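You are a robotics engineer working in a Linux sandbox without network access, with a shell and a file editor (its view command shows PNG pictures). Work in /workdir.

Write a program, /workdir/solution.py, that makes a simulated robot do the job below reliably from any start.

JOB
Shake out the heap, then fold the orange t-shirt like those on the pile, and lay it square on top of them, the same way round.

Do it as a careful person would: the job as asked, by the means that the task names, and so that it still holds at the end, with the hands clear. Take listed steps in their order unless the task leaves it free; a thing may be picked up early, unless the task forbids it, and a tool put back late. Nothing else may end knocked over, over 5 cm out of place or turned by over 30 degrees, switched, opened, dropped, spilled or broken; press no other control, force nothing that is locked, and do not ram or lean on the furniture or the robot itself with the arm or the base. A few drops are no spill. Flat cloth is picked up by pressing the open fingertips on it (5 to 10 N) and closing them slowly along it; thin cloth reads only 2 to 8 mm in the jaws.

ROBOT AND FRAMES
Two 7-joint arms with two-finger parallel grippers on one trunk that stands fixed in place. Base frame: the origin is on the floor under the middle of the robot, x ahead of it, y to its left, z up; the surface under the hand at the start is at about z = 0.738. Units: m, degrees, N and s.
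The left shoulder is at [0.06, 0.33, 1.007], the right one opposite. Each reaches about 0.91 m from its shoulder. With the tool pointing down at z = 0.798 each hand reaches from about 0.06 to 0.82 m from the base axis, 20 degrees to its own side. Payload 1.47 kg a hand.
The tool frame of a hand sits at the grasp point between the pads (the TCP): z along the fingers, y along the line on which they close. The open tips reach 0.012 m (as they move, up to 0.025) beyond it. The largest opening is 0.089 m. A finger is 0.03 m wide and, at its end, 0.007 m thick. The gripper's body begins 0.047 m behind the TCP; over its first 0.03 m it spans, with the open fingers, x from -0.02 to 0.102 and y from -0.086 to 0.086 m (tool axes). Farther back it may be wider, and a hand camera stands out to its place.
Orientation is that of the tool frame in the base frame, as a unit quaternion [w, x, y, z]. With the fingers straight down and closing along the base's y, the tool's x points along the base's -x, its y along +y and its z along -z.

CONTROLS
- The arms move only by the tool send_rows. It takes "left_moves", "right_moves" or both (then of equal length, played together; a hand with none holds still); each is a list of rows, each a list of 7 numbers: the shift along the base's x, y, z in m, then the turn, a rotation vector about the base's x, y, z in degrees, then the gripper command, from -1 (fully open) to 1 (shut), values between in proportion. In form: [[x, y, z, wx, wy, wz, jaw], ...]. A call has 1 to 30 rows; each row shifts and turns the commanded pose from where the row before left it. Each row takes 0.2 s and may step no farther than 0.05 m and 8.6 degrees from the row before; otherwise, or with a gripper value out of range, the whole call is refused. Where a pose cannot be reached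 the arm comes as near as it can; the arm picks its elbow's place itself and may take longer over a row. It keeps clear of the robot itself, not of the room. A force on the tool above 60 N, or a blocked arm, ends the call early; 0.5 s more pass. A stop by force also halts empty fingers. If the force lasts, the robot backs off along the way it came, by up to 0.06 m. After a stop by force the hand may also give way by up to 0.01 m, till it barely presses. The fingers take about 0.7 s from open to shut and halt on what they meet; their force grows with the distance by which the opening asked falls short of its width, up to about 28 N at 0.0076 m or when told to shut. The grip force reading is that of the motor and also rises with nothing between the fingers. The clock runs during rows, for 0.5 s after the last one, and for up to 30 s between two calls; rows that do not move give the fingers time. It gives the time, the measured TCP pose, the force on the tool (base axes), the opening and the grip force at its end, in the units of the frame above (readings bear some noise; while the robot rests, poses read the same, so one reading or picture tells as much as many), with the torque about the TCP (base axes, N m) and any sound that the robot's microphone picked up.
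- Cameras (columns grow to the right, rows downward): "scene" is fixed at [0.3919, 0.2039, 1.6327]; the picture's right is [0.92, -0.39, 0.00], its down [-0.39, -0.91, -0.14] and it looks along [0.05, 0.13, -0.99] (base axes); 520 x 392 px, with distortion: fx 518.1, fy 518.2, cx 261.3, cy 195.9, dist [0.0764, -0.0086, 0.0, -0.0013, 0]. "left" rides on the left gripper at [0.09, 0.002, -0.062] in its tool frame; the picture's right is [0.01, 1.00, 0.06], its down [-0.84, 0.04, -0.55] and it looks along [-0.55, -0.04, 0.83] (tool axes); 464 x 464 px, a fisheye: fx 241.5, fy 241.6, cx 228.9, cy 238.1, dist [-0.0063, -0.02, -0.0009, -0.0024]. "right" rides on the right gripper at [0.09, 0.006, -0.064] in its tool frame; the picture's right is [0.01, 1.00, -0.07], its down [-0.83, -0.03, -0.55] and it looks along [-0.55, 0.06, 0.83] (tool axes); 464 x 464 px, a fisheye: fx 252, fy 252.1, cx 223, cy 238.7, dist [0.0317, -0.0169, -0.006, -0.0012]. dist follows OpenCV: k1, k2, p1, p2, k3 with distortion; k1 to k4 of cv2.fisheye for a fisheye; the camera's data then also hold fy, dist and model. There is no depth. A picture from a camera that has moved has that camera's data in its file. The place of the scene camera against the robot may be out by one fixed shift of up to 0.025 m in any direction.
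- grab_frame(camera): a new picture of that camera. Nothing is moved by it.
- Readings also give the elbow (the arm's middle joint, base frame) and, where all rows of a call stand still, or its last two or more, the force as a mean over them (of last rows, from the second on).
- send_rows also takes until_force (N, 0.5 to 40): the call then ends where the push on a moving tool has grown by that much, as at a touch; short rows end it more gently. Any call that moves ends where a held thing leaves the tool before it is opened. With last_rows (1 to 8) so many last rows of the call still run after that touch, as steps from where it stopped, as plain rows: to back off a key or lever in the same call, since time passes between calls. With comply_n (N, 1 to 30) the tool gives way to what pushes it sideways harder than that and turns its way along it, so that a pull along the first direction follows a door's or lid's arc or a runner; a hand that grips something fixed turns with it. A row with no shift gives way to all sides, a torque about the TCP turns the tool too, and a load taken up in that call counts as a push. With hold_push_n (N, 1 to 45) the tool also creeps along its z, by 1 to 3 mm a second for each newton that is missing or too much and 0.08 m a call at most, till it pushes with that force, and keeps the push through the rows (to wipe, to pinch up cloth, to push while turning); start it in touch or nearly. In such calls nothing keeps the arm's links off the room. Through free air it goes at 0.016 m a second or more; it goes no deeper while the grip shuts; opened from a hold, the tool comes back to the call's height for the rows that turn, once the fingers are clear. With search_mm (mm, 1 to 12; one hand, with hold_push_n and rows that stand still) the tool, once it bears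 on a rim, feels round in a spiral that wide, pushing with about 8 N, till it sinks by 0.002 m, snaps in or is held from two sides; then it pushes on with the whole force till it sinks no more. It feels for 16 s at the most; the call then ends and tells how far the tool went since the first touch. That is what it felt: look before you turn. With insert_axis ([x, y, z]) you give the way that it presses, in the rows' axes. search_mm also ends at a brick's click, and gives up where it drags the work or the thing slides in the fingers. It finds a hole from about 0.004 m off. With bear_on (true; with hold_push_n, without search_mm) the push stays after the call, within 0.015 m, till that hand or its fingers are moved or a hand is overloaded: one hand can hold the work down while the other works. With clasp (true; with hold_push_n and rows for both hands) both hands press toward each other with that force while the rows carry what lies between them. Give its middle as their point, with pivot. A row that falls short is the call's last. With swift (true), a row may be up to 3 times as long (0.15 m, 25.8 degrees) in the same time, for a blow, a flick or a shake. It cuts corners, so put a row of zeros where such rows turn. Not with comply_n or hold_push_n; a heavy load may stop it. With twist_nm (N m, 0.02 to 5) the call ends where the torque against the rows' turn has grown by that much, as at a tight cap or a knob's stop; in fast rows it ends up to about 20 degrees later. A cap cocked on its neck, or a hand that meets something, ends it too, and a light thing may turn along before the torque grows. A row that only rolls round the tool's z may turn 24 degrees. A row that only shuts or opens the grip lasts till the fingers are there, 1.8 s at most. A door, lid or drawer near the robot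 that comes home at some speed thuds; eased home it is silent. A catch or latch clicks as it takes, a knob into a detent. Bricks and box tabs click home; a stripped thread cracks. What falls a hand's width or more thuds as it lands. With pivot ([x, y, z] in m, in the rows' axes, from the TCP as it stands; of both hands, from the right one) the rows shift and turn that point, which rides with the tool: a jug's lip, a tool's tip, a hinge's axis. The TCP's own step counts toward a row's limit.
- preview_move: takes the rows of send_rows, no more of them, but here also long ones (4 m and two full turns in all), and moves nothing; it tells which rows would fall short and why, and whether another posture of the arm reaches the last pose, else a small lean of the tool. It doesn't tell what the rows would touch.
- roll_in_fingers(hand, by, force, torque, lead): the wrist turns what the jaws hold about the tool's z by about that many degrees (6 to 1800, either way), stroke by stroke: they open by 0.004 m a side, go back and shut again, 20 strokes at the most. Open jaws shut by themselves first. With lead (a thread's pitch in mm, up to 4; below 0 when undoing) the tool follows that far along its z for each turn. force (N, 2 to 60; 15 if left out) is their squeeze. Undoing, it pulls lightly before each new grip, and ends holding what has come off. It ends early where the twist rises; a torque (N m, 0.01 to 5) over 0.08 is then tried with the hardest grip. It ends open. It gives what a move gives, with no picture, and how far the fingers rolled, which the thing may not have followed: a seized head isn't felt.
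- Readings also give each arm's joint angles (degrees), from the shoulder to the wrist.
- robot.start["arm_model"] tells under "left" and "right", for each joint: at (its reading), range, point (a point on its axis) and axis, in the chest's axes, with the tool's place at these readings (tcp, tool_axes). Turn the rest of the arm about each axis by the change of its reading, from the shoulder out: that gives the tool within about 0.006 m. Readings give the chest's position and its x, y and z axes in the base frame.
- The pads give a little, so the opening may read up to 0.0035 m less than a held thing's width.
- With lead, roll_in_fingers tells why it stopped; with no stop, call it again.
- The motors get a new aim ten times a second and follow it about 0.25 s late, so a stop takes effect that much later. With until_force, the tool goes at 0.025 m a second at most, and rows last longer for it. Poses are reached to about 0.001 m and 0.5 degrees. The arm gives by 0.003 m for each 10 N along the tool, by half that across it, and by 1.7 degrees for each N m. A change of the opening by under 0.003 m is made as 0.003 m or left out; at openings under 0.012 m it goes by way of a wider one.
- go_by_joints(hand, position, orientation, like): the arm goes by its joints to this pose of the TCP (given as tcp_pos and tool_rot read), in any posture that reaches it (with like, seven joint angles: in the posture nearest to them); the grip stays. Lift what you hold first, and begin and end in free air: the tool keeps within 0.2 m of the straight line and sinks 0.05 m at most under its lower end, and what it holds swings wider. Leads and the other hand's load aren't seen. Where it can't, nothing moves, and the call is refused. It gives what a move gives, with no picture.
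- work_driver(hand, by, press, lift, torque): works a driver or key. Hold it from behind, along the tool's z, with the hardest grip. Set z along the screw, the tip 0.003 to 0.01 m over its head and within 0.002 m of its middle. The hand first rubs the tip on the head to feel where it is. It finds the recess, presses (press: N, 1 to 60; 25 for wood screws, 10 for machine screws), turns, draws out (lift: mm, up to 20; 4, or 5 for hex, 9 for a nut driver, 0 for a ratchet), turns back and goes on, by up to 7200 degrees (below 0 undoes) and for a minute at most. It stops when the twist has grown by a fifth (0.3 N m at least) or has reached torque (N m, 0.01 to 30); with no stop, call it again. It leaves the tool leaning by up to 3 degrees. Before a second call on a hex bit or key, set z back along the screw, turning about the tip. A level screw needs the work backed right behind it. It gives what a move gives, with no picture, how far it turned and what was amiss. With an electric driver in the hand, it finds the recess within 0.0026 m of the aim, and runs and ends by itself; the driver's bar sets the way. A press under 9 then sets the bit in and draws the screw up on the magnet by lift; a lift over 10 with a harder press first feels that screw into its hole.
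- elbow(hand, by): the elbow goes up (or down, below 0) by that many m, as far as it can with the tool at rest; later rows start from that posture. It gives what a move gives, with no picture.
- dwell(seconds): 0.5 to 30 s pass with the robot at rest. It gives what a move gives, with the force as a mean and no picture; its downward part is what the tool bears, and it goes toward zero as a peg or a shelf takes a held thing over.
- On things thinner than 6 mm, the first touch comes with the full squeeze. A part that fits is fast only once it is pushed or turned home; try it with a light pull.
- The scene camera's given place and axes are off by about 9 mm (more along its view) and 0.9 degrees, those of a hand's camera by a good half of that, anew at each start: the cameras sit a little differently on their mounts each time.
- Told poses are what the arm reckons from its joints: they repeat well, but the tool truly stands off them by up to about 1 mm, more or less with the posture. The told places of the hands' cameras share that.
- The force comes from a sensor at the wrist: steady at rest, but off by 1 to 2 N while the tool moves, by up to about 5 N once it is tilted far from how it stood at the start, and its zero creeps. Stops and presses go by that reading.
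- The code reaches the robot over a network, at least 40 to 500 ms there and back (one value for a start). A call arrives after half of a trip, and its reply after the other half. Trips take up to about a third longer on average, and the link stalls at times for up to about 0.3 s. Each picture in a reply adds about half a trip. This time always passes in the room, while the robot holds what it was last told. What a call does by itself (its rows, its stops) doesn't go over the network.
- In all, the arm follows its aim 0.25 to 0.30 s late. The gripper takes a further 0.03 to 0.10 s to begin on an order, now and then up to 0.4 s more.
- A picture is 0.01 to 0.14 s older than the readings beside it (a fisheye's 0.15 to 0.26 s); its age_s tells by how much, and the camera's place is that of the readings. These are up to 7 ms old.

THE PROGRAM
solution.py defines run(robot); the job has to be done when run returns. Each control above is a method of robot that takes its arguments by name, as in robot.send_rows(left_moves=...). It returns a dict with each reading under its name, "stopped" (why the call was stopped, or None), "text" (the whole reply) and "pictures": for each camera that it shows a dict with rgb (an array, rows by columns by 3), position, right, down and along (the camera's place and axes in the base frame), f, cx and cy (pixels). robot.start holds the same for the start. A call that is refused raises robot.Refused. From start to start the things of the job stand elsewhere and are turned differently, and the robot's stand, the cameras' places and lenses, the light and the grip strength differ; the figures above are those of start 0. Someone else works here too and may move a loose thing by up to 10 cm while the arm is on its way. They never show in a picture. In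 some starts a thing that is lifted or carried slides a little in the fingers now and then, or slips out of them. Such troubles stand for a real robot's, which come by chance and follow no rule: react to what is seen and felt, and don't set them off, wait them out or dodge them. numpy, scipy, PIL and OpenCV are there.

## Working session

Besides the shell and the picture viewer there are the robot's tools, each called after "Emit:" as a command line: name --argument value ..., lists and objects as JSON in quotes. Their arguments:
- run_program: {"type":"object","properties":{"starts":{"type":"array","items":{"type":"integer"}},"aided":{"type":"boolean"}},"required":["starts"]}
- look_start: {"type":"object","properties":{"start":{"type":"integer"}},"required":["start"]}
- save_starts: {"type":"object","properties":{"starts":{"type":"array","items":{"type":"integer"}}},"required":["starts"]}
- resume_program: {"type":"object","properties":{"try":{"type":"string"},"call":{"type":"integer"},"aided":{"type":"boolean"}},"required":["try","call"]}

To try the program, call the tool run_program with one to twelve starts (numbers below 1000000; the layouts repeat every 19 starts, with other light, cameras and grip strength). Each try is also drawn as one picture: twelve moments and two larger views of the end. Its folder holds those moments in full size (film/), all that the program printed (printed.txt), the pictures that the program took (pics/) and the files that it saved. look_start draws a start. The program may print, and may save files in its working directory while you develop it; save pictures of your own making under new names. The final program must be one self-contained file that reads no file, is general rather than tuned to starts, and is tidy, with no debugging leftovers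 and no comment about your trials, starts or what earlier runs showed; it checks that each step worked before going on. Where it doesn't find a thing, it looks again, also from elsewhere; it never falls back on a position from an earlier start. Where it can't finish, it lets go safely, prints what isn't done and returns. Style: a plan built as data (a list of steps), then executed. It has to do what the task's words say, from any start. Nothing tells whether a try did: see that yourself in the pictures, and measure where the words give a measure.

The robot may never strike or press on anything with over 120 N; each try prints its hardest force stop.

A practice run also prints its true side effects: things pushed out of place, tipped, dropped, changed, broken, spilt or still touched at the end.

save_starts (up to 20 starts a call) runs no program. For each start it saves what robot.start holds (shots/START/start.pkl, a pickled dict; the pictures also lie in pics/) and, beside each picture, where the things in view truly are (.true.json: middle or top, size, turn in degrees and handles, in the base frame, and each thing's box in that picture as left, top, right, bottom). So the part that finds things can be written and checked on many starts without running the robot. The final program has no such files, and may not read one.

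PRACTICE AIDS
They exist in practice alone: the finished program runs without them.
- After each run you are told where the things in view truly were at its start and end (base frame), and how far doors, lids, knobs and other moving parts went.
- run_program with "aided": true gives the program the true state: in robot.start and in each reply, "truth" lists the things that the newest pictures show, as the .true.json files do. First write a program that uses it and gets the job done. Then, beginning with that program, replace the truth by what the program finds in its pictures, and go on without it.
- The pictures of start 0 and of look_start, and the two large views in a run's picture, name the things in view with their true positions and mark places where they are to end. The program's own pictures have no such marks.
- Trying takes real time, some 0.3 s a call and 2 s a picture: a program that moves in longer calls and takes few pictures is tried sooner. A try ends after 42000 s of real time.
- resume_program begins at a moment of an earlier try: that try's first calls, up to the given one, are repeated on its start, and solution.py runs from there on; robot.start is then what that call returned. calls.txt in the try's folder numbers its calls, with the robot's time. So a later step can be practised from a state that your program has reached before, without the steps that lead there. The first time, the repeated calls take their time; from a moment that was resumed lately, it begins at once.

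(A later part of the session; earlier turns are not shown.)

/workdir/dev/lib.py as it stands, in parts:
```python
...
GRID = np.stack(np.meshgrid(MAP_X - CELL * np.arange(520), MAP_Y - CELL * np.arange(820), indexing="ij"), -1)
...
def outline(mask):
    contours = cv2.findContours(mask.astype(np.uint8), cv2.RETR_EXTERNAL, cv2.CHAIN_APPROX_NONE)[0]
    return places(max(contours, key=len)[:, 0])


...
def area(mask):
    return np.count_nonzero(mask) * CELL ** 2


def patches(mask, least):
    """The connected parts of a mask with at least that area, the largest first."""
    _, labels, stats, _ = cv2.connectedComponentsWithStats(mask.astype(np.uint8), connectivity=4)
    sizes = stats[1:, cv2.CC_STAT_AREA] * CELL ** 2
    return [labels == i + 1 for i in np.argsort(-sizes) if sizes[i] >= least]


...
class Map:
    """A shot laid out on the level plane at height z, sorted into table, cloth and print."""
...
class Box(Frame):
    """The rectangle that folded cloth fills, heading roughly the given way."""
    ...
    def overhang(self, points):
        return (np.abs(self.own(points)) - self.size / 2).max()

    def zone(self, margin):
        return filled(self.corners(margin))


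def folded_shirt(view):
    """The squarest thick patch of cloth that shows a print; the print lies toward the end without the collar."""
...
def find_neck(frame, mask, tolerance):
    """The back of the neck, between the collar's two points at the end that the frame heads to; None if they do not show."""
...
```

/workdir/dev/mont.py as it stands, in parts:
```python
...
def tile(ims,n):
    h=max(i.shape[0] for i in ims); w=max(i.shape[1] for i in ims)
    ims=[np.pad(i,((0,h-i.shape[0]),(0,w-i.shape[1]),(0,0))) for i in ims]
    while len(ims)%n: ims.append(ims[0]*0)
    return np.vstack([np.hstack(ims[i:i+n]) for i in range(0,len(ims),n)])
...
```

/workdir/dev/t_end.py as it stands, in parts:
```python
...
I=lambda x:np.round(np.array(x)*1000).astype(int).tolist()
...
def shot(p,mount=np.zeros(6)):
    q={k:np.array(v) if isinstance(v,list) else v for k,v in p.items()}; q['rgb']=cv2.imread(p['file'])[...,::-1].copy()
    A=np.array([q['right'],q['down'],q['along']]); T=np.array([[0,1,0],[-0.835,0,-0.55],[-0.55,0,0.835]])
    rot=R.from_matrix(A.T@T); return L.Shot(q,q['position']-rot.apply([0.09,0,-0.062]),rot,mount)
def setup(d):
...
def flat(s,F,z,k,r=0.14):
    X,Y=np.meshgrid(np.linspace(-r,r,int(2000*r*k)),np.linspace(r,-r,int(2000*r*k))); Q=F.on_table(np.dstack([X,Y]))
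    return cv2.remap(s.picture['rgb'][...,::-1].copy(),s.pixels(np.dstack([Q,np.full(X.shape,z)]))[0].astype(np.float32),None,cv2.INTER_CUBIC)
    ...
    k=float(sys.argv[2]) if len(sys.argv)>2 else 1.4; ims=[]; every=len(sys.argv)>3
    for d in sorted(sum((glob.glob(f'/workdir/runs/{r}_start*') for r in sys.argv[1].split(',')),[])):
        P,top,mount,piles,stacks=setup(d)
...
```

View /tmp/m.png

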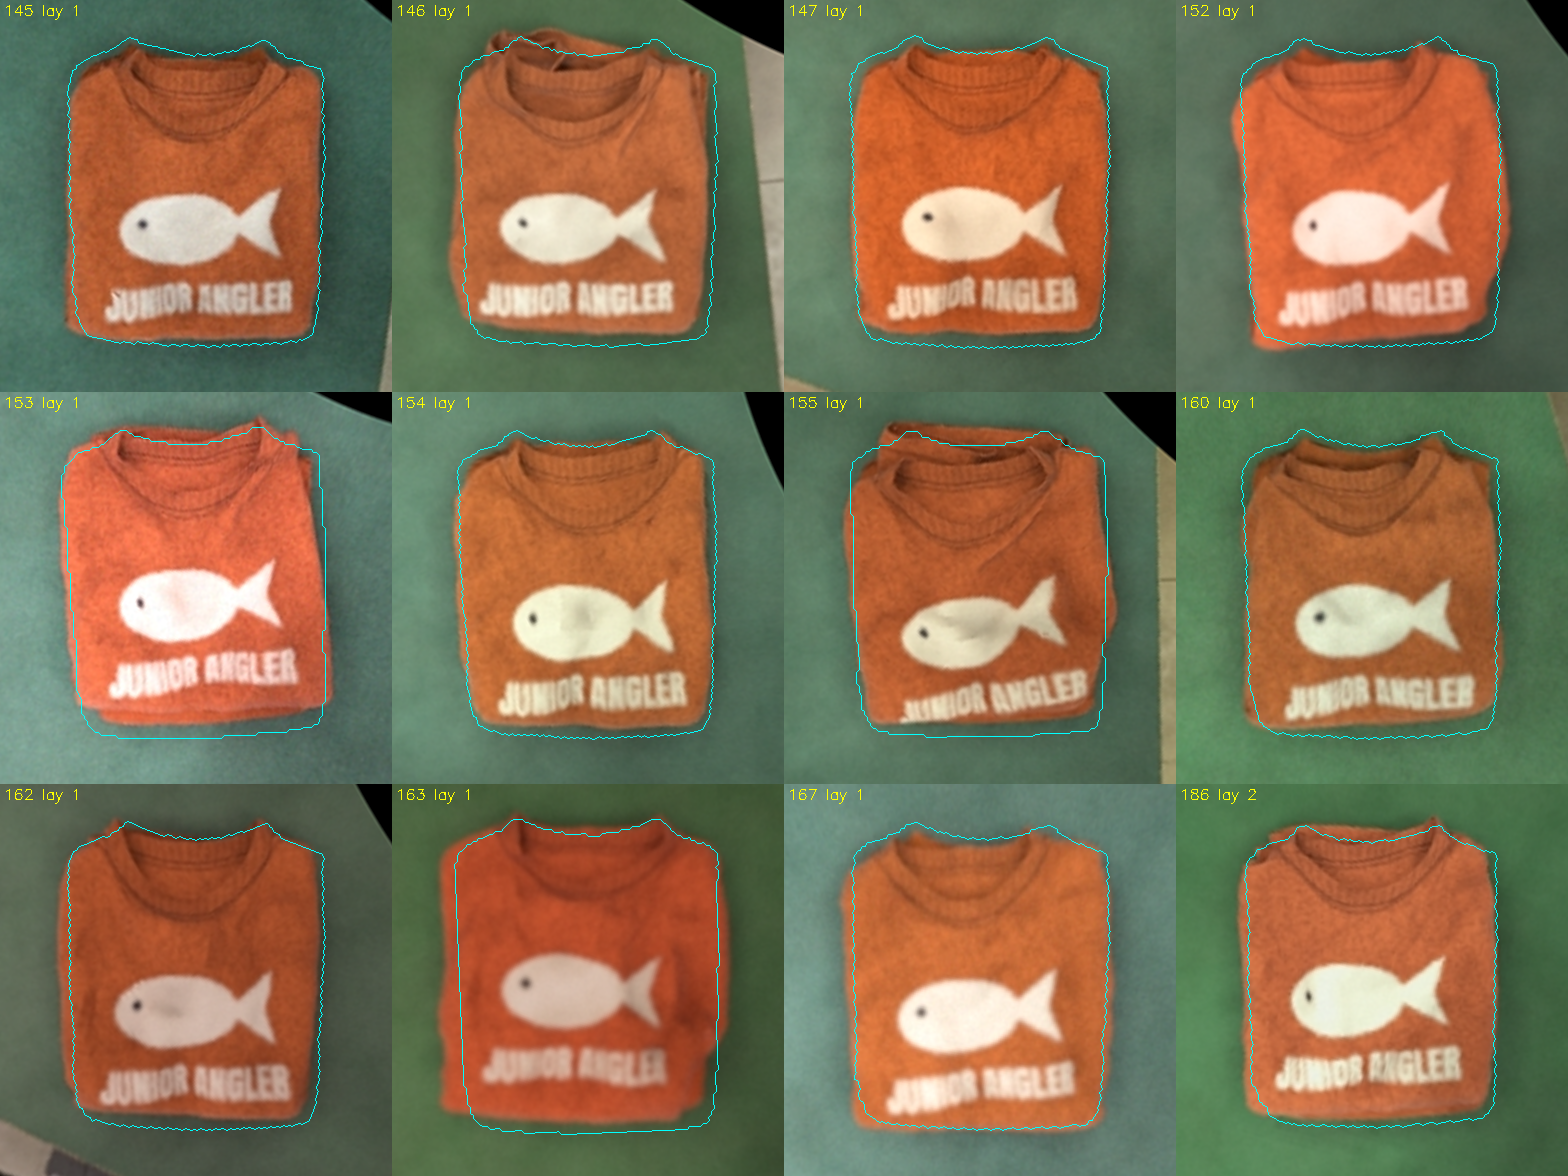

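View /workdir/runs/026_start155/film.png

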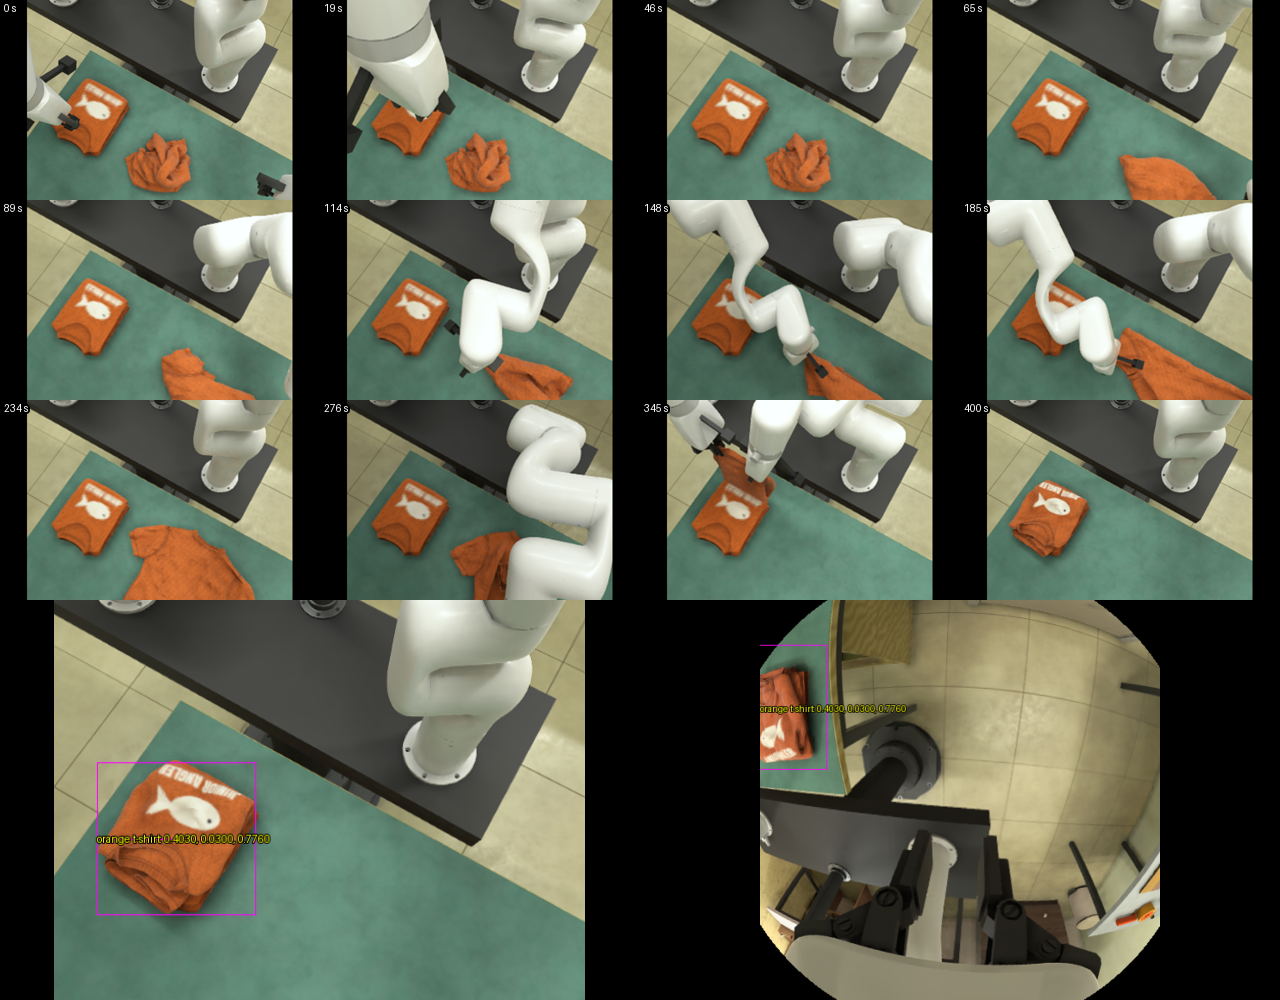

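View /workdir/runs/026_start146/film.png

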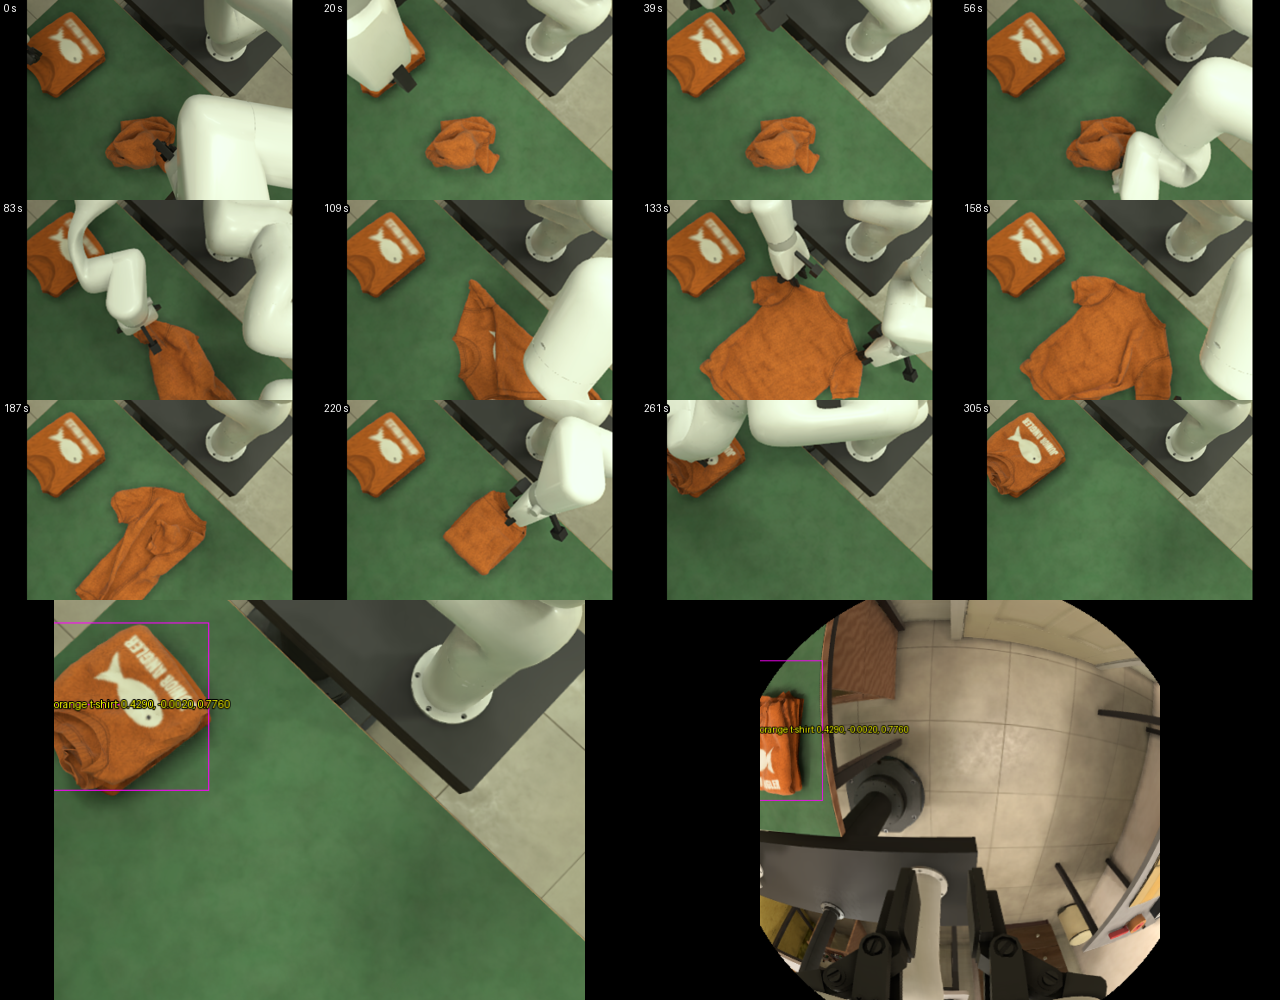

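```bash
cd /workdir && cat dev/t_pack.py; python3 dev/t_pack.py 026 0.78; ls runs/026_start155/film; ls runs/026_start155/pics | tail -12
```

```text
"""t_pack.py RUN k: packet on the table, first and last look at the stack"""
import sys; sys.path.insert(0,'/workdir/dev')
from t_end import *
run,k=sys.argv[1],float(sys.argv[2]); rows=[]
def slant(B,white):
    q=B.own(L.GRID[L.patches(white&B.zone(0.02),0)[0]]); c=np.cov(q.T); return 0.5*np.degrees(np.arctan2(2*c[0,1],c[0,0]-c[1,1])),len(q)*0.04
for d in sorted(glob.glob(f'/workdir/runs/{run}_start*')):
    s=d.split('start')[1]; P,top,mount,piles,stacks=setup(d); table=top-0.036
    for j,pp in enumerate(piles):
        own=[p for p in stacks if p['n']>pp['n'] and (j+1==len(piles) or p['n']<piles[j+1]['n'])]
        if not own: continue
        v0=L.Map(shot(pp,mount),top-0.008); B=L.folded_shirt(v0)
        p=[p for p in P if p['n']<own[0]['n'] and p['position'][2]>1.28][-1]
        m=L.patches(L.Map(shot(p,mount),table+0.005).cloth&~B.zone(0.04),0.012)[0]; K=L.Box(m,170)
        im=flat(shot(p,mount),K,table+0.01,k)[:,::-1].copy(); cv2.putText(im,'%s %d'%(s,p['n']),(3,12),0,0.4,(0,255,255),1)
        neck=L.find_neck(K,m,0.006)
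        for x in(-0.055,0.055): cv2.line(im,*[(int((0.14-neck[0]-x-e)*1000*k),int((0.14-neck[1]+L.BELOW_NECK)*1000*k)) for e in(-0.008,0.008)],(255,255,0),1)
        rows+=[im]+[flat(shot(p,mount),B,top+0.018,k) for p in (own[0],own[-1])]
        print(s,j,'pile %.1f %d'%slant(B,v0.white),'stack %.1f %d'%slant(B,L.Map(shot(own[-1],mount),top+0.022).white))
cv2.imwrite('/tmp/m.png',tile(rows,9))
145 1 pile 1.9 47 stack 4.0 43
146 1 pile 1.7 51 stack 0.1 42
147 1 pile 2.1 45 stack 1.5 43
152 1 pile 4.1 45 stack 6.6 42
153 1 pile 5.6 44 stack 5.9 42
154 1 pile 2.6 48 stack 2.5 46
155 1 pile 2.6 49 stack 13.1 42
160 1 pile 2.4 49 stack 4.2 45
162 1 pile 1.0 47 stack 2.0 43
163 1 pile 2.2 44 stack -0.4 42
167 1 pile 1.3 49 stack 6.3 47
186 1 pile 1.8 49 stack 10.0 46
186 2 pile 4.0 46 stack 5.9 43
00_0s.png
01_19s.png
02_46s.png
03_65s.png
04_89s.png
05_114s.png
06_148s.png
07_185s.png
08_234s.png
09_276s.png
10_345s.png
11_400s.png
206_left.json
206_left.png
208_left.json
208_left.png
211_left.json
211_left.png
225_left.json
225_left.png
247_left.json
247_left.png
249_left.json
249_left.png
```

View /tmp/m.png

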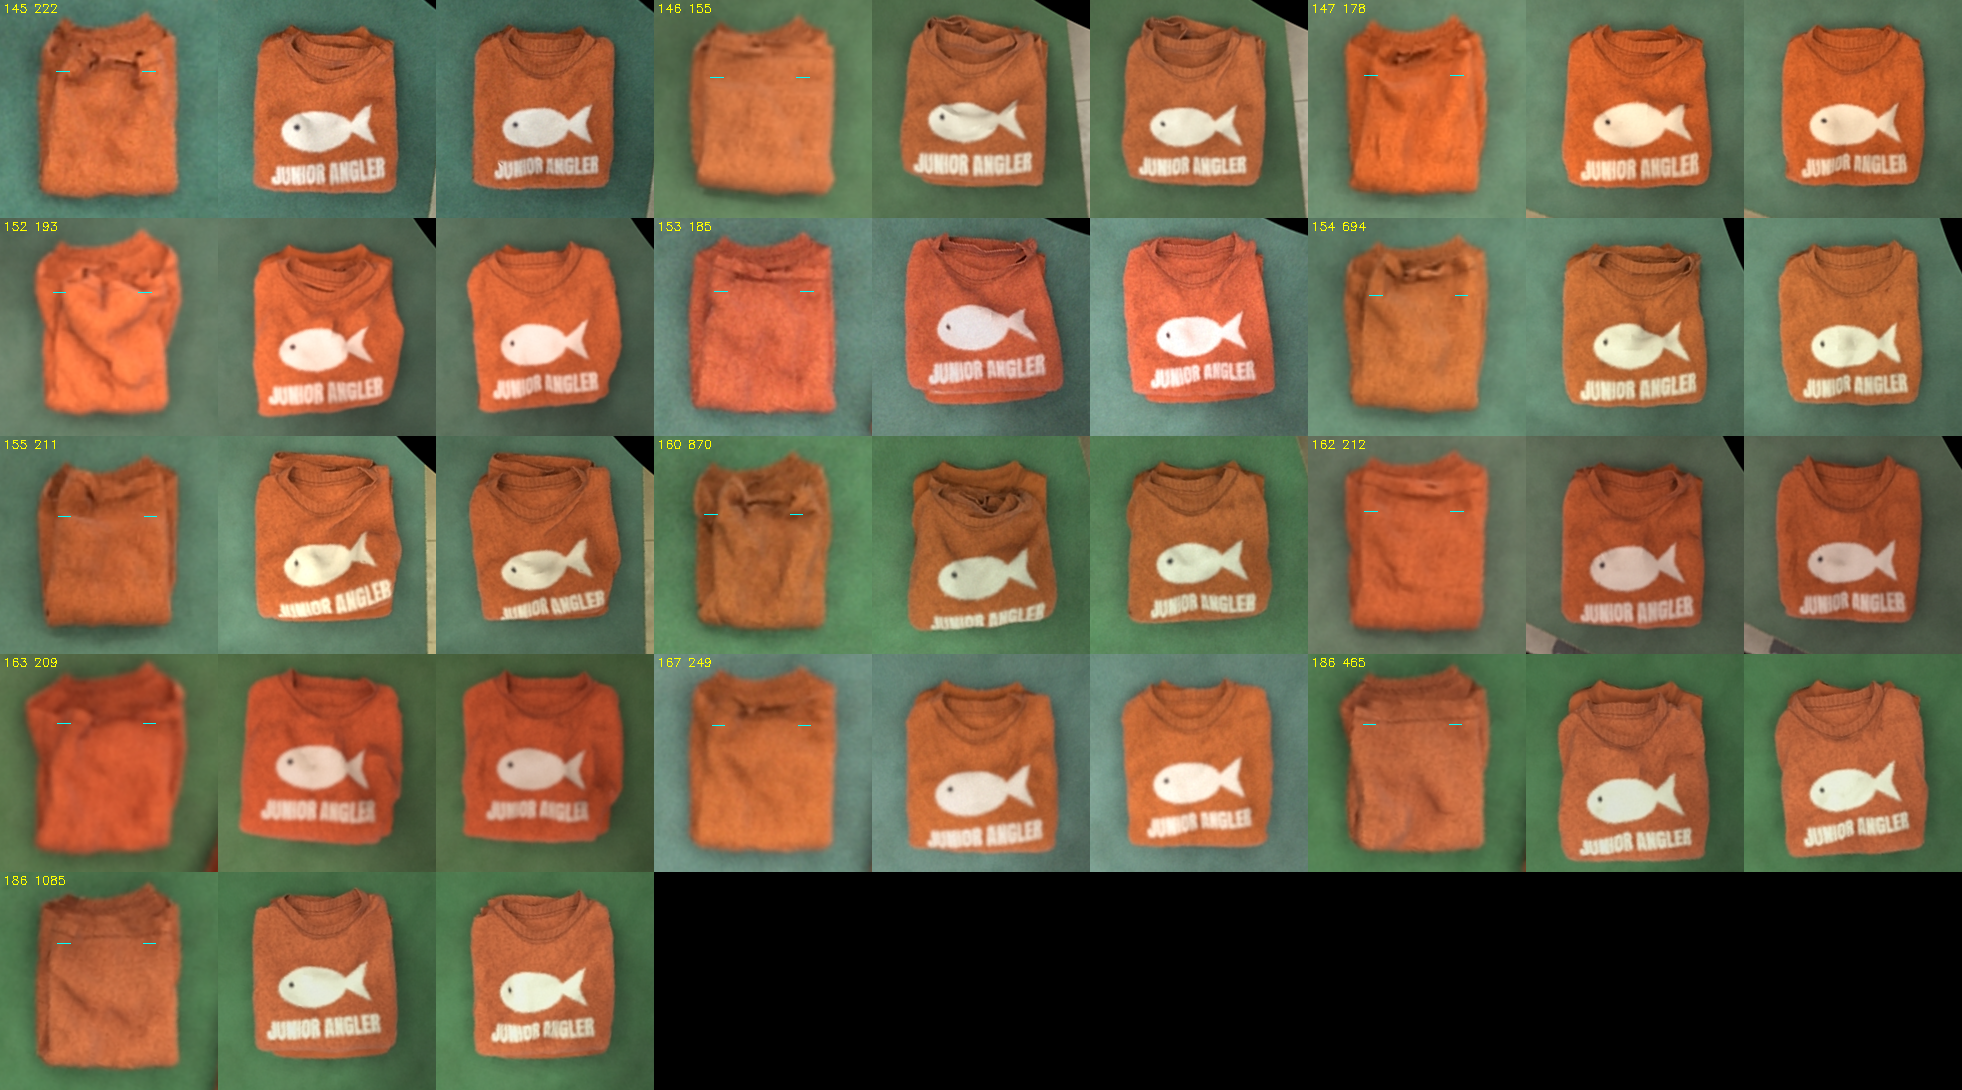

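```bash
cd /workdir && cat dev/parts/b_see.py
```

```text
# ---------------------------------------------------------------- pictures as maps of the table

CELL = 0.002
MAP_X, MAP_Y = 1.1, 1.3                 # the map's far left corner
GRID = np.stack(np.meshgrid(MAP_X - CELL * np.arange(520), MAP_Y - CELL * np.arange(820), indexing="ij"), -1)


def cells(points):
    """Column and row in the map of places on the table."""
    points = np.asarray(points, float)
    return np.stack([MAP_Y - points[..., 1], MAP_X - points[..., 0]], -1) / CELL


def places(columns_rows):
    return np.array([MAP_X, MAP_Y]) - CELL * np.asarray(columns_rows, float)[..., ::-1]


def sample(field, points):
    return ndi.map_coordinates(field, np.moveaxis(cells(np.atleast_2d(points))[..., ::-1], -1, 0), order=1, mode="nearest")


def filled(polygon):
    mask = np.zeros(GRID.shape[:2], np.uint8)
    return cv2.fillPoly(mask, [np.round(16 * cells(polygon)).astype(np.int32)], 1, shift=4) > 0


def hull(points):
    return filled(cv2.convexHull(points.astype(np.float32))[:, 0])


def distance_field(mask):
    """Distance to a mask's edge, below zero inside it."""
    inside, outside = (cv2.distanceTransform(m.astype(np.uint8), cv2.DIST_L2, cv2.DIST_MASK_PRECISE) for m in (mask, ~mask))
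    return np.where(mask, 0.5 - inside, outside - 0.5) * CELL


def outline(mask):
    contours = cv2.findContours(mask.astype(np.uint8), cv2.RETR_EXTERNAL, cv2.CHAIN_APPROX_NONE)[0]
    return places(max(contours, key=len)[:, 0])


def middle(mask):
    return GRID[mask].mean(0)


def area(mask):
    return np.count_nonzero(mask) * CELL ** 2


def patches(mask, least):
    """The connected parts of a mask with at least that area, the largest first."""
    _, labels, stats, _ = cv2.connectedComponentsWithStats(mask.astype(np.uint8), connectivity=4)
    sizes = stats[1:, cv2.CC_STAT_AREA] * CELL ** 2
    return [labels == i + 1 for i in np.argsort(-sizes) if sizes[i] >= least]


def morphed(mask, operation, radius):
    disc = cv2.getStructuringElement(cv2.MORPH_ELLIPSE, (2 * round(radius / CELL) + 1,) * 2)
    return cv2.morphologyEx(mask.astype(np.uint8), operation, disc) > 0


class Shot:
    """A hand camera's picture, with the camera's place corrected for how it sits on its bracket."""

    def __init__(self, picture, tool_place, tool_rotation, mount):
        self.picture = picture
        self.told_axes = np.array([picture["right"], picture["down"], picture["along"]])
        self.remount(mount)
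        fingertips = tool_place + tool_rotation.apply([0.018, 0, TIP])
        self.past_fingers = np.cross(tool_rotation.apply([0, 1, 0]), fingertips - self.place)

    def remount(self, mount):
        self.place = self.picture["position"] + mount[:3] @ self.told_axes
        self.axes = Rotation.from_rotvec(mount[3:]).as_matrix() @ self.told_axes

    def pixels(self, points):
        """Where points show in the fisheye picture, and their angles from its axis."""
        lens, seen = self.picture, (points - self.place) @ self.axes.T
        angle = np.arctan2(norm(seen[..., :2]), seen[..., 2])
        bent = angle * np.polyval([*lens["dist"][::-1], 1], angle ** 2)
        return unit(seen[..., :2]) * bent[..., None] * [lens["f"], lens["fy"]] + [lens["cx"], lens["cy"]], angle


class Map:
    """A shot laid out on the level plane at height z, sorted into table, cloth and print."""

    def __init__(self, shot, z):
        self.shot = shot
        self.z = z  #DEV
        rgb = shot.picture["rgb"]
        points = np.dstack([GRID, np.full(GRID.shape[:2], z)])
        pixels, angle = shot.pixels(points)
        self.seen = (angle < 1.05) & ((points - shot.place) @ shot.past_fingers > 0)
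        self.seen &= ((pixels > 1) & (pixels < np.array(rgb.shape[1::-1]) - 2)).all(-1)
        smooth = cv2.GaussianBlur(rgb.astype(np.float32), (0, 0), 0.6)
        self.colour = cv2.remap(smooth, pixels.astype(np.float32), None, cv2.INTER_LINEAR) + 4
        red, green, blue = np.moveaxis(self.colour, -1, 0)
        redness = np.log(red / green)
        central = self.seen & (np.abs(GRID - [0.6, 0.45]) < [0.26, 0.5]).all(-1) & (redness < 0.15) & (green > 25)
        if area(central) < 0.003:
            raise Trouble("the table does not show in the picture")
        ground = np.median(self.colour[central], 0)
        redness -= np.log(ground[0] / ground[1])
        self.bare = morphed(self.seen & (redness < 0.18) & (green < 1.6 * ground[1]), cv2.MORPH_OPEN, 0.006)
        self.orange = morphed(self.seen & (redness > 0.6), cv2.MORPH_OPEN, 0.002)
        dye = np.median(self.colour[self.orange], 0) if self.orange.any() else ground
        white = self.seen & (redness > 0.12) & (red > 0.8 * dye[0]) & (green > 0.5 * (dye[0] + dye[1]))
        self.cloth = ndi.binary_fill_holes(self.orange | white & morphed(self.orange, cv2.MORPH_CLOSE, 0.03))
        self.white = white & self.cloth & (blue > 1.6 * dye[2])


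def corner_grip(mask, tip, inset):
    """A place just inside a corner of the cloth, and the heading from there into the cloth."""
    inward = unit(middle(mask & (norm(GRID - tip) < 0.04)) - tip)
    return tip + inset * inward, float(heading(inward))


def nearest(points, point):
    return points[np.argmin(norm(points - point))]


def farthest(points, point):
    return points[np.argmax(norm(points - point))]


def tips(edge, centre):
    """The points of an edge that stand out from the centre farther than their neighbours do, the farthest first."""
    reach = norm(edge - centre)
    highest = reach >= np.where(norm(edge[:, None] - edge) < 0.04, reach, 0).max(1)
    return edge[highest][np.argsort(-reach[highest])]


def resampled(polygon, step):
    ring = np.vstack([polygon, polygon[:1]])
    run_length = np.r_[0, np.cumsum(norm(np.diff(ring, axis=0)))]
    marks = np.arange(0, run_length[-1], step)
    return np.stack([np.interp(marks, run_length, ring[:, k]) for k in (0, 1)], -1)


def whole(half):
    """A symmetric outline from its right half."""
    half = np.array(half, float)
    return np.vstack([half, half[-2:0:-1] * [-1, 1]])


class Frame:
    """A place on the table and a heading; its own coordinates run to the right and ahead."""

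    def __init__(self, origin, ahead):
        self.origin, self.ahead = np.asarray(origin, float), float(ahead)

    def on_table(self, points):
        return self.origin + turned(points, self.ahead - 90)

    def own(self, points):
        return turned(points - self.origin, 90 - self.ahead)


class Box(Frame):
    """The rectangle that folded cloth fills, heading roughly the given way."""

    def __init__(self, mask, roughly, within=40):
        points = GRID[mask]

        def extent(ahead):
            return np.percentile(turned(points, 90 - ahead), [1.5, 98.5], axis=0)

        ahead = min(roughly + np.arange(-within - 0.1, within + 1), key=lambda a: np.prod(np.diff(extent(a), axis=0)))
        low, high = extent(ahead)
        super().__init__(turned((low + high) / 2, ahead - 90), ahead)
        self.size = (high - low) / 0.97
        self.mark = None                # the points of the print on top, in its own coordinates

    def corners(self, margin):
        return self.on_table((self.size / 2 + margin) * [(1, 1), (1, -1), (-1, -1), (-1, 1)])

    def overhang(self, points):
        return (np.abs(self.own(points)) - self.size / 2).max()

    def zone(self, margin):
        return filled(self.corners(margin))


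def folded_shirt(view):
    """The squarest thick patch of cloth that shows a print; the print lies toward the end without the collar."""
    best, best_score = None, 0.001
    for core in patches(distance_field(view.cloth) < -0.06, 0.001):
        around = view.cloth & (distance_field(core) < 0.09)
        mark = view.white & (distance_field(core) < 0.055)
        if mark.any():
            box = Box(around, heading(middle(around) - middle(mark)))
            score = area(mark) * (area(around & box.zone(0)) / area(around | box.zone(0))) ** 4
            if score > best_score:
                best, best_score, box.mark = box, score, box.own(GRID[mark])
    return best


def match(view, pattern, near):
    """Where in a map a square piece of another map shows again, or None."""
    reach, size = 20, len(pattern)
    window = cv2.getRectSubPix(view.colour[..., 2].copy(), (size + 2 * reach,) * 2, tuple(cells(near)))
    likeness = cv2.resize(cv2.matchTemplate(window, pattern, cv2.TM_CCOEFF_NORMED), None, fx=9, fy=9,
                          interpolation=cv2.INTER_CUBIC)
    _, best, _, spot = cv2.minMaxLoc(likeness)
    return places(cells(near) + (np.array(spot) - 4) / 9 - reach) if best > 0.8 else None


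def camera_mount(sightings, guess):
    """How the camera sits on its bracket, from where a point of known height shows in several shots."""
    def misses(values):
        for shot, _ in sightings:
            shot.remount(values[:6])
        return np.concatenate([(shot.pixels(values[6:])[0] - pixel) / 0.4 for shot, pixel in sightings]
                              + [values[:3] / 0.004, values[3:6] / 0.008, (values[8:] - guess[2]) / 0.002])

    found = least_squares(misses, np.r_[np.zeros(6), guess], x_scale=0.01, loss="soft_l1")
    note('mount', found.x, 'misses', found.fun)  #DEV
    return found.x[:6] if len(sightings) > 3 and np.median(np.abs(found.fun)) < 2 else None


# ---------------------------------------------------------------- the shirt's cut
# Shirt coordinates: across the shirt to the right, and along it toward the collar, from the back of the neck.

CUT = whole([(0, 0), (0.03, 0.001), (0.056, 0.012), (0.068, 0), (0.138, -0.036), (0.245, -0.102),
             (0.196, -0.176), (0.152, -0.163), (0.152, -0.402), (0, -0.402)])
CUT_EDGE = resampled(CUT, 0.012)
CUT_ORIGIN = np.array([0.55, 0.7])      # where the cut is drawn in the map
CUT_FIELD = distance_field(filled(CUT + CUT_ORIGIN))
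CUT_MIDDLE = middle(CUT_FIELD < 0) - CUT_ORIGIN
CUT_AREA = area(CUT_FIELD < 0)
PRINT = np.array([0, -0.165])
NO_CREASE = 0.4


def cut_distance(points):
    return sample(CUT_FIELD, points + CUT_ORIGIN)


def find_neck(frame, mask, tolerance):
    """The back of the neck, between the collar's two points at the end that the frame heads to; None if they do not show."""
    points, across = frame.own(outline(mask)), np.arange(-0.064, 0.065, CELL)
    wanted, best, least = np.interp(np.abs(across), *CUT[:5].T), None, tolerance
    for x in np.arange(-0.04, 0.04, CELL / 2):
        rest = np.where(np.abs(points[:, 0] - x - across[:, None]) < CELL, points[:, 1], -1).max(1) - wanted
        line = np.polyfit(across, rest, 1)
        misfit = np.std(rest - np.polyval(line, across))
        if misfit < least:
            best, least = np.array([x, line[1]]), misfit
    note('NECK', best, least)  #DEV
    return best


def rings(mask):
    """A mask sampled on rings about its middle."""
    radii = np.arange(0.005, 0.33, 0.01)[:, None, None]
    return sample(mask.astype(np.float32), middle(mask) + radii * toward(np.arange(0, 360, 4))), radii[..., 0]


class Lie:
    """How the shirt lies: its cut, doubled over along one crease, a little stretched, turned and shifted."""

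    shapes = []

    def __init__(self, values):
        self.shift, self.angle = values[:2], np.degrees(values[2])
        self.error = self.face = None
        self.normal, self.offset = toward(np.degrees(values[3])), values[4]
        self.matrix = turned(np.eye(2) + [[values[5], values[7]], [values[7], values[6]]], self.angle)
        self.values = values  #DEV

    def beyond(self, points):
        return (points - CUT_MIDDLE) @ self.normal - self.offset

    def mirrored(self, points):
        return points - 2 * self.beyond(points)[..., None] * self.normal

    def distance(self, points):
        """Distance to the doubled cut's edge, below zero inside it."""
        return np.maximum(np.minimum(cut_distance(points), cut_distance(self.mirrored(points))), self.beyond(points))

    def on_table(self, points):
        points = np.where(self.beyond(points)[..., None] > 0, self.mirrored(points), points)
        return (points - CUT_MIDDLE) @ self.matrix + self.shift

    def in_shirt(self, points):
        return (points - self.shift) @ np.linalg.inv(self.matrix) + CUT_MIDDLE

    def frame(self):
        """At the back of the neck, heading from the hem to the collar."""
        return Frame(self.shift - CUT_MIDDLE @ self.matrix, heading(self.matrix[1]))

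    @classmethod
    def misfit(cls, values, edge, field):
        lie = cls(values)
        uncovered = np.maximum(sample(field, lie.on_table(CUT_EDGE)), 0)
        return np.r_[lie.distance(lie.in_shirt(edge)), uncovered, 0.5 * values[5:]]

    @classmethod
    def catalogue(cls):
        if not cls.shapes:
            creases = [(a, d) for a in np.radians(np.arange(0, 360, 15)) for d in (0.01, 0.03, 0.05, 0.08, 0.11, 0.14, 0.17)]
            for crease in creases + [(0, NO_CREASE)]:
                mask = cls(np.r_[0, 0, 0, crease, 0, 0, 0]).distance(GRID - CUT_ORIGIN) < 0
                shape, radii = rings(mask)
                off_centre = middle(mask) - CUT_ORIGIN - CUT_MIDDLE
                cls.shapes.append((crease, off_centre, np.fft.rfft(shape * radii).conj(), (shape * radii).sum()))
        return cls.shapes

    @classmethod
    def seen(cls, view, mask):
        """The lie that explains a mask, or None. Its error is the misfit of the edge; its face is 1 with the print up."""
        if area(mask) < 0.52 * CUT_AREA:
            return None
        shape, radii = rings(mask)
        spectrum, centre, guesses = np.fft.rfft(shape), middle(mask), []
        for crease, off_centre, known, size in cls.catalogue():
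            overlap = np.fft.irfft((spectrum * known).sum(0))
            angle = 4 * np.argmax(overlap)
            score = overlap.max() / (size + (shape * radii).sum() - overlap.max())
            guesses.append((score, np.r_[centre - turned(off_centre, angle), np.radians(angle), crease, 0, 0, 0]))
        edge, field = resampled(outline(mask), 0.008), distance_field(mask)
        best = min((least_squares(cls.misfit, guess, args=(edge, field), loss="soft_l1", f_scale=0.004,
                                  x_scale=[1, 1, 5, 5, 1, 5, 5, 5], max_nfev=30)
                    for _, guess in sorted(guesses, key=lambda g: -g[0])[:12]), key=lambda found: found.cost)
        lie = cls(best.x)
        lie.error = np.sqrt(np.sum(best.fun ** 2) / len(edge))
        print_shows = area(view.white & mask & (lie.beyond(lie.in_shirt(GRID)) < -0.035)) > 2e-5
        lie.face = 1 if print_shows == (lie.beyond(PRINT) < 0) else -1
        return lie if lie.error < 0.018 * area(mask) / CUT_AREA else None
```

```bash
cd /workdir && cat > dev/t_smooth.py <<'E'
"""each look at the stack: outline's collar end past the pile's box, print ahead"""
import sys; sys.path.insert(0,'/workdir/dev')
from t_end import *
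for d in sorted(sum((glob.glob(f'/workdir/runs/{r}_start*') for r in sys.argv[1].split(',')),[])):
    s=d.split('start')[1]; P,top,mount,piles,stacks=setup(d)
    for j,pp in enumerate(piles):
        own=[p for p in stacks if p['n']>pp['n'] and (j+1==len(piles) or p['n']<piles[j+1]['n'])]
        if not own: continue
        B=L.folded_shirt(L.Map(shot(pp,mount),top-0.008)); o=[]
        for p in own[:-1]:
            sh=shot(p,mount); v=L.Map(sh,top+0.018); mask=max(L.patches(v.cloth,0.01),key=lambda q:L.area(q&B.zone(0))); e=B.own(L.outline(mask)); m=B.own(L.GRID[L.Map(sh,top+0.022).white&B.zone(0.02)])
            nk=L.find_neck(B,mask,0.0027)
            o.append('%d:end %d fold %d print %d %s'%(p['n'],I(e[:,1].max()-B.size[1]/2),I(-e[:,1].min()-B.size[1]/2),I(np.percentile(m[:,1],98)-np.percentile(B.mark[:,1],98)),'-' if nk is None else 'N'))
        print(s,j,' | '.join(o))
E
python3 dev/t_smooth.py 023,026
cat > dev/t_rej.py <<'E'
"""every folded packet on the table with the strip before it and the check's numbers"""
import sys; sys.path.insert(0,'/workdir/dev')
from t_end import *
ims=[]
for a in sys.argv[1:]:
    d='/workdir/runs/'+a; P,top,mount,piles,stacks=setup(d); table=top-0.036; B=L.folded_shirt(L.Map(shot(piles[0],mount),top-0.008)); prev=None; hist=[]
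    for p in P[10:]:
        if p['position'][2]<1.28: continue
        f=L.patches(L.Map(shot(p,mount),table+0.005).cloth&~B.zone(0.035),0.012)
        if not f: continue
        m=f[0]; K=L.Box(m,170); hist.append((p,K,L.area(m)))
        if prev and prev[1].size[1]>0.36 and prev[1].size[0]<0.22 and K.size[1]<0.27 and K.size[0]<0.23:
            print(a,p['n'],I(K.size),'pile',I(B.size),'fill %.3f'%(L.area(m)/K.size.prod()),'over',I(K.overhang(L.outline(m))),'ahead %.0f %.0f'%(K.ahead,prev[1].ahead))
            fl=[h for h in hist if h[2]>0.97*L.CUT_AREA][-1]
            for q,F,r,k in((fl[0],prev[1],0.28,0.45),(prev[0],prev[1],0.28,0.45),(p,K,0.14,0.9)):
                im=flat(shot(q,mount),F,table+0.01,k,r); cv2.putText(im,'%s %d'%(a[-3:],q['n']),(3,12),0,0.4,(0,255,255),1); ims.append(im[:252,:252])
        prev=p,K
cv2.imwrite('/tmp/m.png',tile(ims,6))
E
python3 dev/t_rej.py 026_start154 026_start160 026_start186 026_start155 026_start146; tail -32 runs/026_start146/calls.txt; tail -5 runs/026_start155/calls.txt
```

```text
137 1 373:end 1 fold 10 print -16 - | 394:end 1 fold 10 print -21 - | 407:end 1 fold 7 print -12 - | 419:end 1 fold 2 print -3 -
138 1 237:end 5 fold -5 print 2 - | 258:end 3 fold -5 print -4 - | 271:end 11 fold -5 print 4 -
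139 1 277:end 2 fold 6 print 1 N | 298:end 0 fold 3 print -5 - | 311:end 1 fold 0 print 1 N
140 1 192:end 0 fold -2 print -13 - | 214:end 0 fold -3 print -17 - | 227:end 0 fold -5 print -11 - | 240:end 7 fold -7 print -2 -
141 1 237:end 11 fold -7 print 8 - | 259:end 11 fold -9 print 3 -
142 1 194:end 9 fold -7 print 15 - | 216:end 5 fold -8 print 8 - | 230:end 8 fold -9 print 16 -
143 1 336:end 1 fold 2 print -6 - | 357:end 1 fold 1 print -13 - | 369:end 0 fold 0 print -8 - | 382:end 2 fold -5 print 2 -
144 1 660:end 1 fold 9 print -11 - | 680:end -1 fold 6 print -14 - | 692:end 1 fold 4 print -8 - | 705:end -1 fold 2 print 0 -
148 1 418:end 1 fold 0 print -2 - | 439:end 1 fold 2 print -8 - | 452:end 3 fold -1 print 1 -
149 1 180:end 0 fold 6 print -9 - | 203:end 1 fold 4 print -13 - | 216:end 1 fold -1 print -3 -
150 1 264:end 0 fold 2 print -5 - | 285:end 0 fold -1 print -13 - | 298:end 0 fold -2 print -6 - | 311:end 2 fold -6 print 1 -
151 1 215:end 0 fold -4 print -3 - | 237:end 0 fold -2 print -9 - | 250:end 4 fold -7 print -1 -
145 1 236:end 2 fold 3 print -3 - | 258:end 2 fold 4 print -8 - | 271:end 1 fold -1 print 0 -
146 1 170:end 13 fold -6 print 5 - | 193:end 12 fold -7 print -1 -
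147 1 194:end 1 fold -5 print 5 - | 216:end 1 fold -3 print -5 - | 229:end 0 fold -7 print 3 -
152 1 208:end -1 fold 9 print -4 - | 230:end 0 fold 10 print -13 - | 243:end -1 fold 9 print -6 - | 256:end 2 fold 4 print 2 -
153 1 200:end 13 fold -7 print 24 - | 222:end 15 fold -9 print 12 -
154 1 708:end 0 fold -3 print 1 - | 728:end 0 fold -3 print -8 - | 741:end 3 fold -5 print 0 -
155 1 225:end 13 fold -7 print 2 - | 247:end 13 fold -9 print -2 -
160 1 884:end 2 fold 3 print -14 - | 905:end 2 fold 5 print -17 - | 917:end 1 fold 2 print -12 - | 929:end 2 fold -2 print -7 -
162 1 227:end -1 fold 1 print -3 - | 249:end -1 fold 1 print -12 - | 261:end 1 fold -2 print -5 N | 274:end 7 fold -6 print 1 N
163 1 226:end 11 fold -4 print 22 - | 248:end 1 fold -1 print 8 - | 261:end 9 fold -5 print 16 N
167 1 263:end 0 fold 10 print -11 - | 285:end 0 fold 12 print -17 - | 298:end 0 fold 8 print -9 - | 310:end 0 fold 3 print -1 -
186 1 480:end 0 fold 20 print -20 - | 501:end 0 fold 21 print -24 - | 513:end 1 fold 19 print -19 - | 525:end 0 fold 17 print -14 -
186 2 1098:end 15 fold -3 print 17 - | 1118:end 13 fold -3 print 11 -
026_start154 178 [167, 219] pile [182, 213] fill 0.990 over 13 ahead 180 178
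026_start154 688 [176, 210] pile [182, 213] fill 0.981 over 11 ahead 176 178
026_start160 269 [161, 210] pile [181, 212] fill 0.990 over 9 ahead 173 175
026_start160 499 [163, 208] pile [181, 212] fill 0.990 over 11 ahead 175 176
026_start160 659 [168, 220] pile [181, 212] fill 0.996 over 8 ahead 175 177
026_start160 864 [169, 211] pile [181, 212] fill 0.984 over 13 ahead 173 176
026_start186 321 [178, 226] pile [181, 212] fill 0.977 over 16 ahead 157 157
026_start186 452 [179, 227] pile [181, 212] fill 0.988 over 14 ahead 156 156
026_start186 1071 [181, 222] pile [181, 212] fill 0.993 over 14 ahead 156 155
026_start155 204 [175, 206] pile [180, 210] fill 0.979 over 11 ahead 185 184
026_start146 149 [180, 211] pile [181, 211] fill 0.982 over 12 ahead 176 178
133 241.2 s send_rows
134 244.4 s send_rows
135 246.3 s send_rows
136 249.2 s send_rows
137 251.6 s send_rows
138 253.5 s send_rows
139 256.1 s send_rows
140 258.2 s send_rows
141 258.4 s grab_frame
142 260.8 s send_rows
143 263.4 s send_rows
144 265.1 s send_rows
145 266.8 s send_rows
146 269.8 s send_rows
147 272.1 s send_rows
148 274.4 s send_rows
149 277.6 s send_rows
150 279.9 s send_rows
151 281.6 s send_rows
152 284.5 s send_rows
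153 286.0 s send_rows
154 288.1 s send_rows
155 291.1 s send_rows
156 292.6 s send_rows
157 294.4 s send_rows
158 297.2 s send_rows
159 298.7 s send_rows
160 300.2 s send_rows
161 300.4 s grab_frame
162 302.1 s send_rows
163 302.2 s grab_frame
164 304.9 s send_rows
209 395.8 s send_rows
210 395.9 s grab_frame
211 397.5 s send_rows
212 397.6 s grab_frame
213 400.2 s send_rows
```

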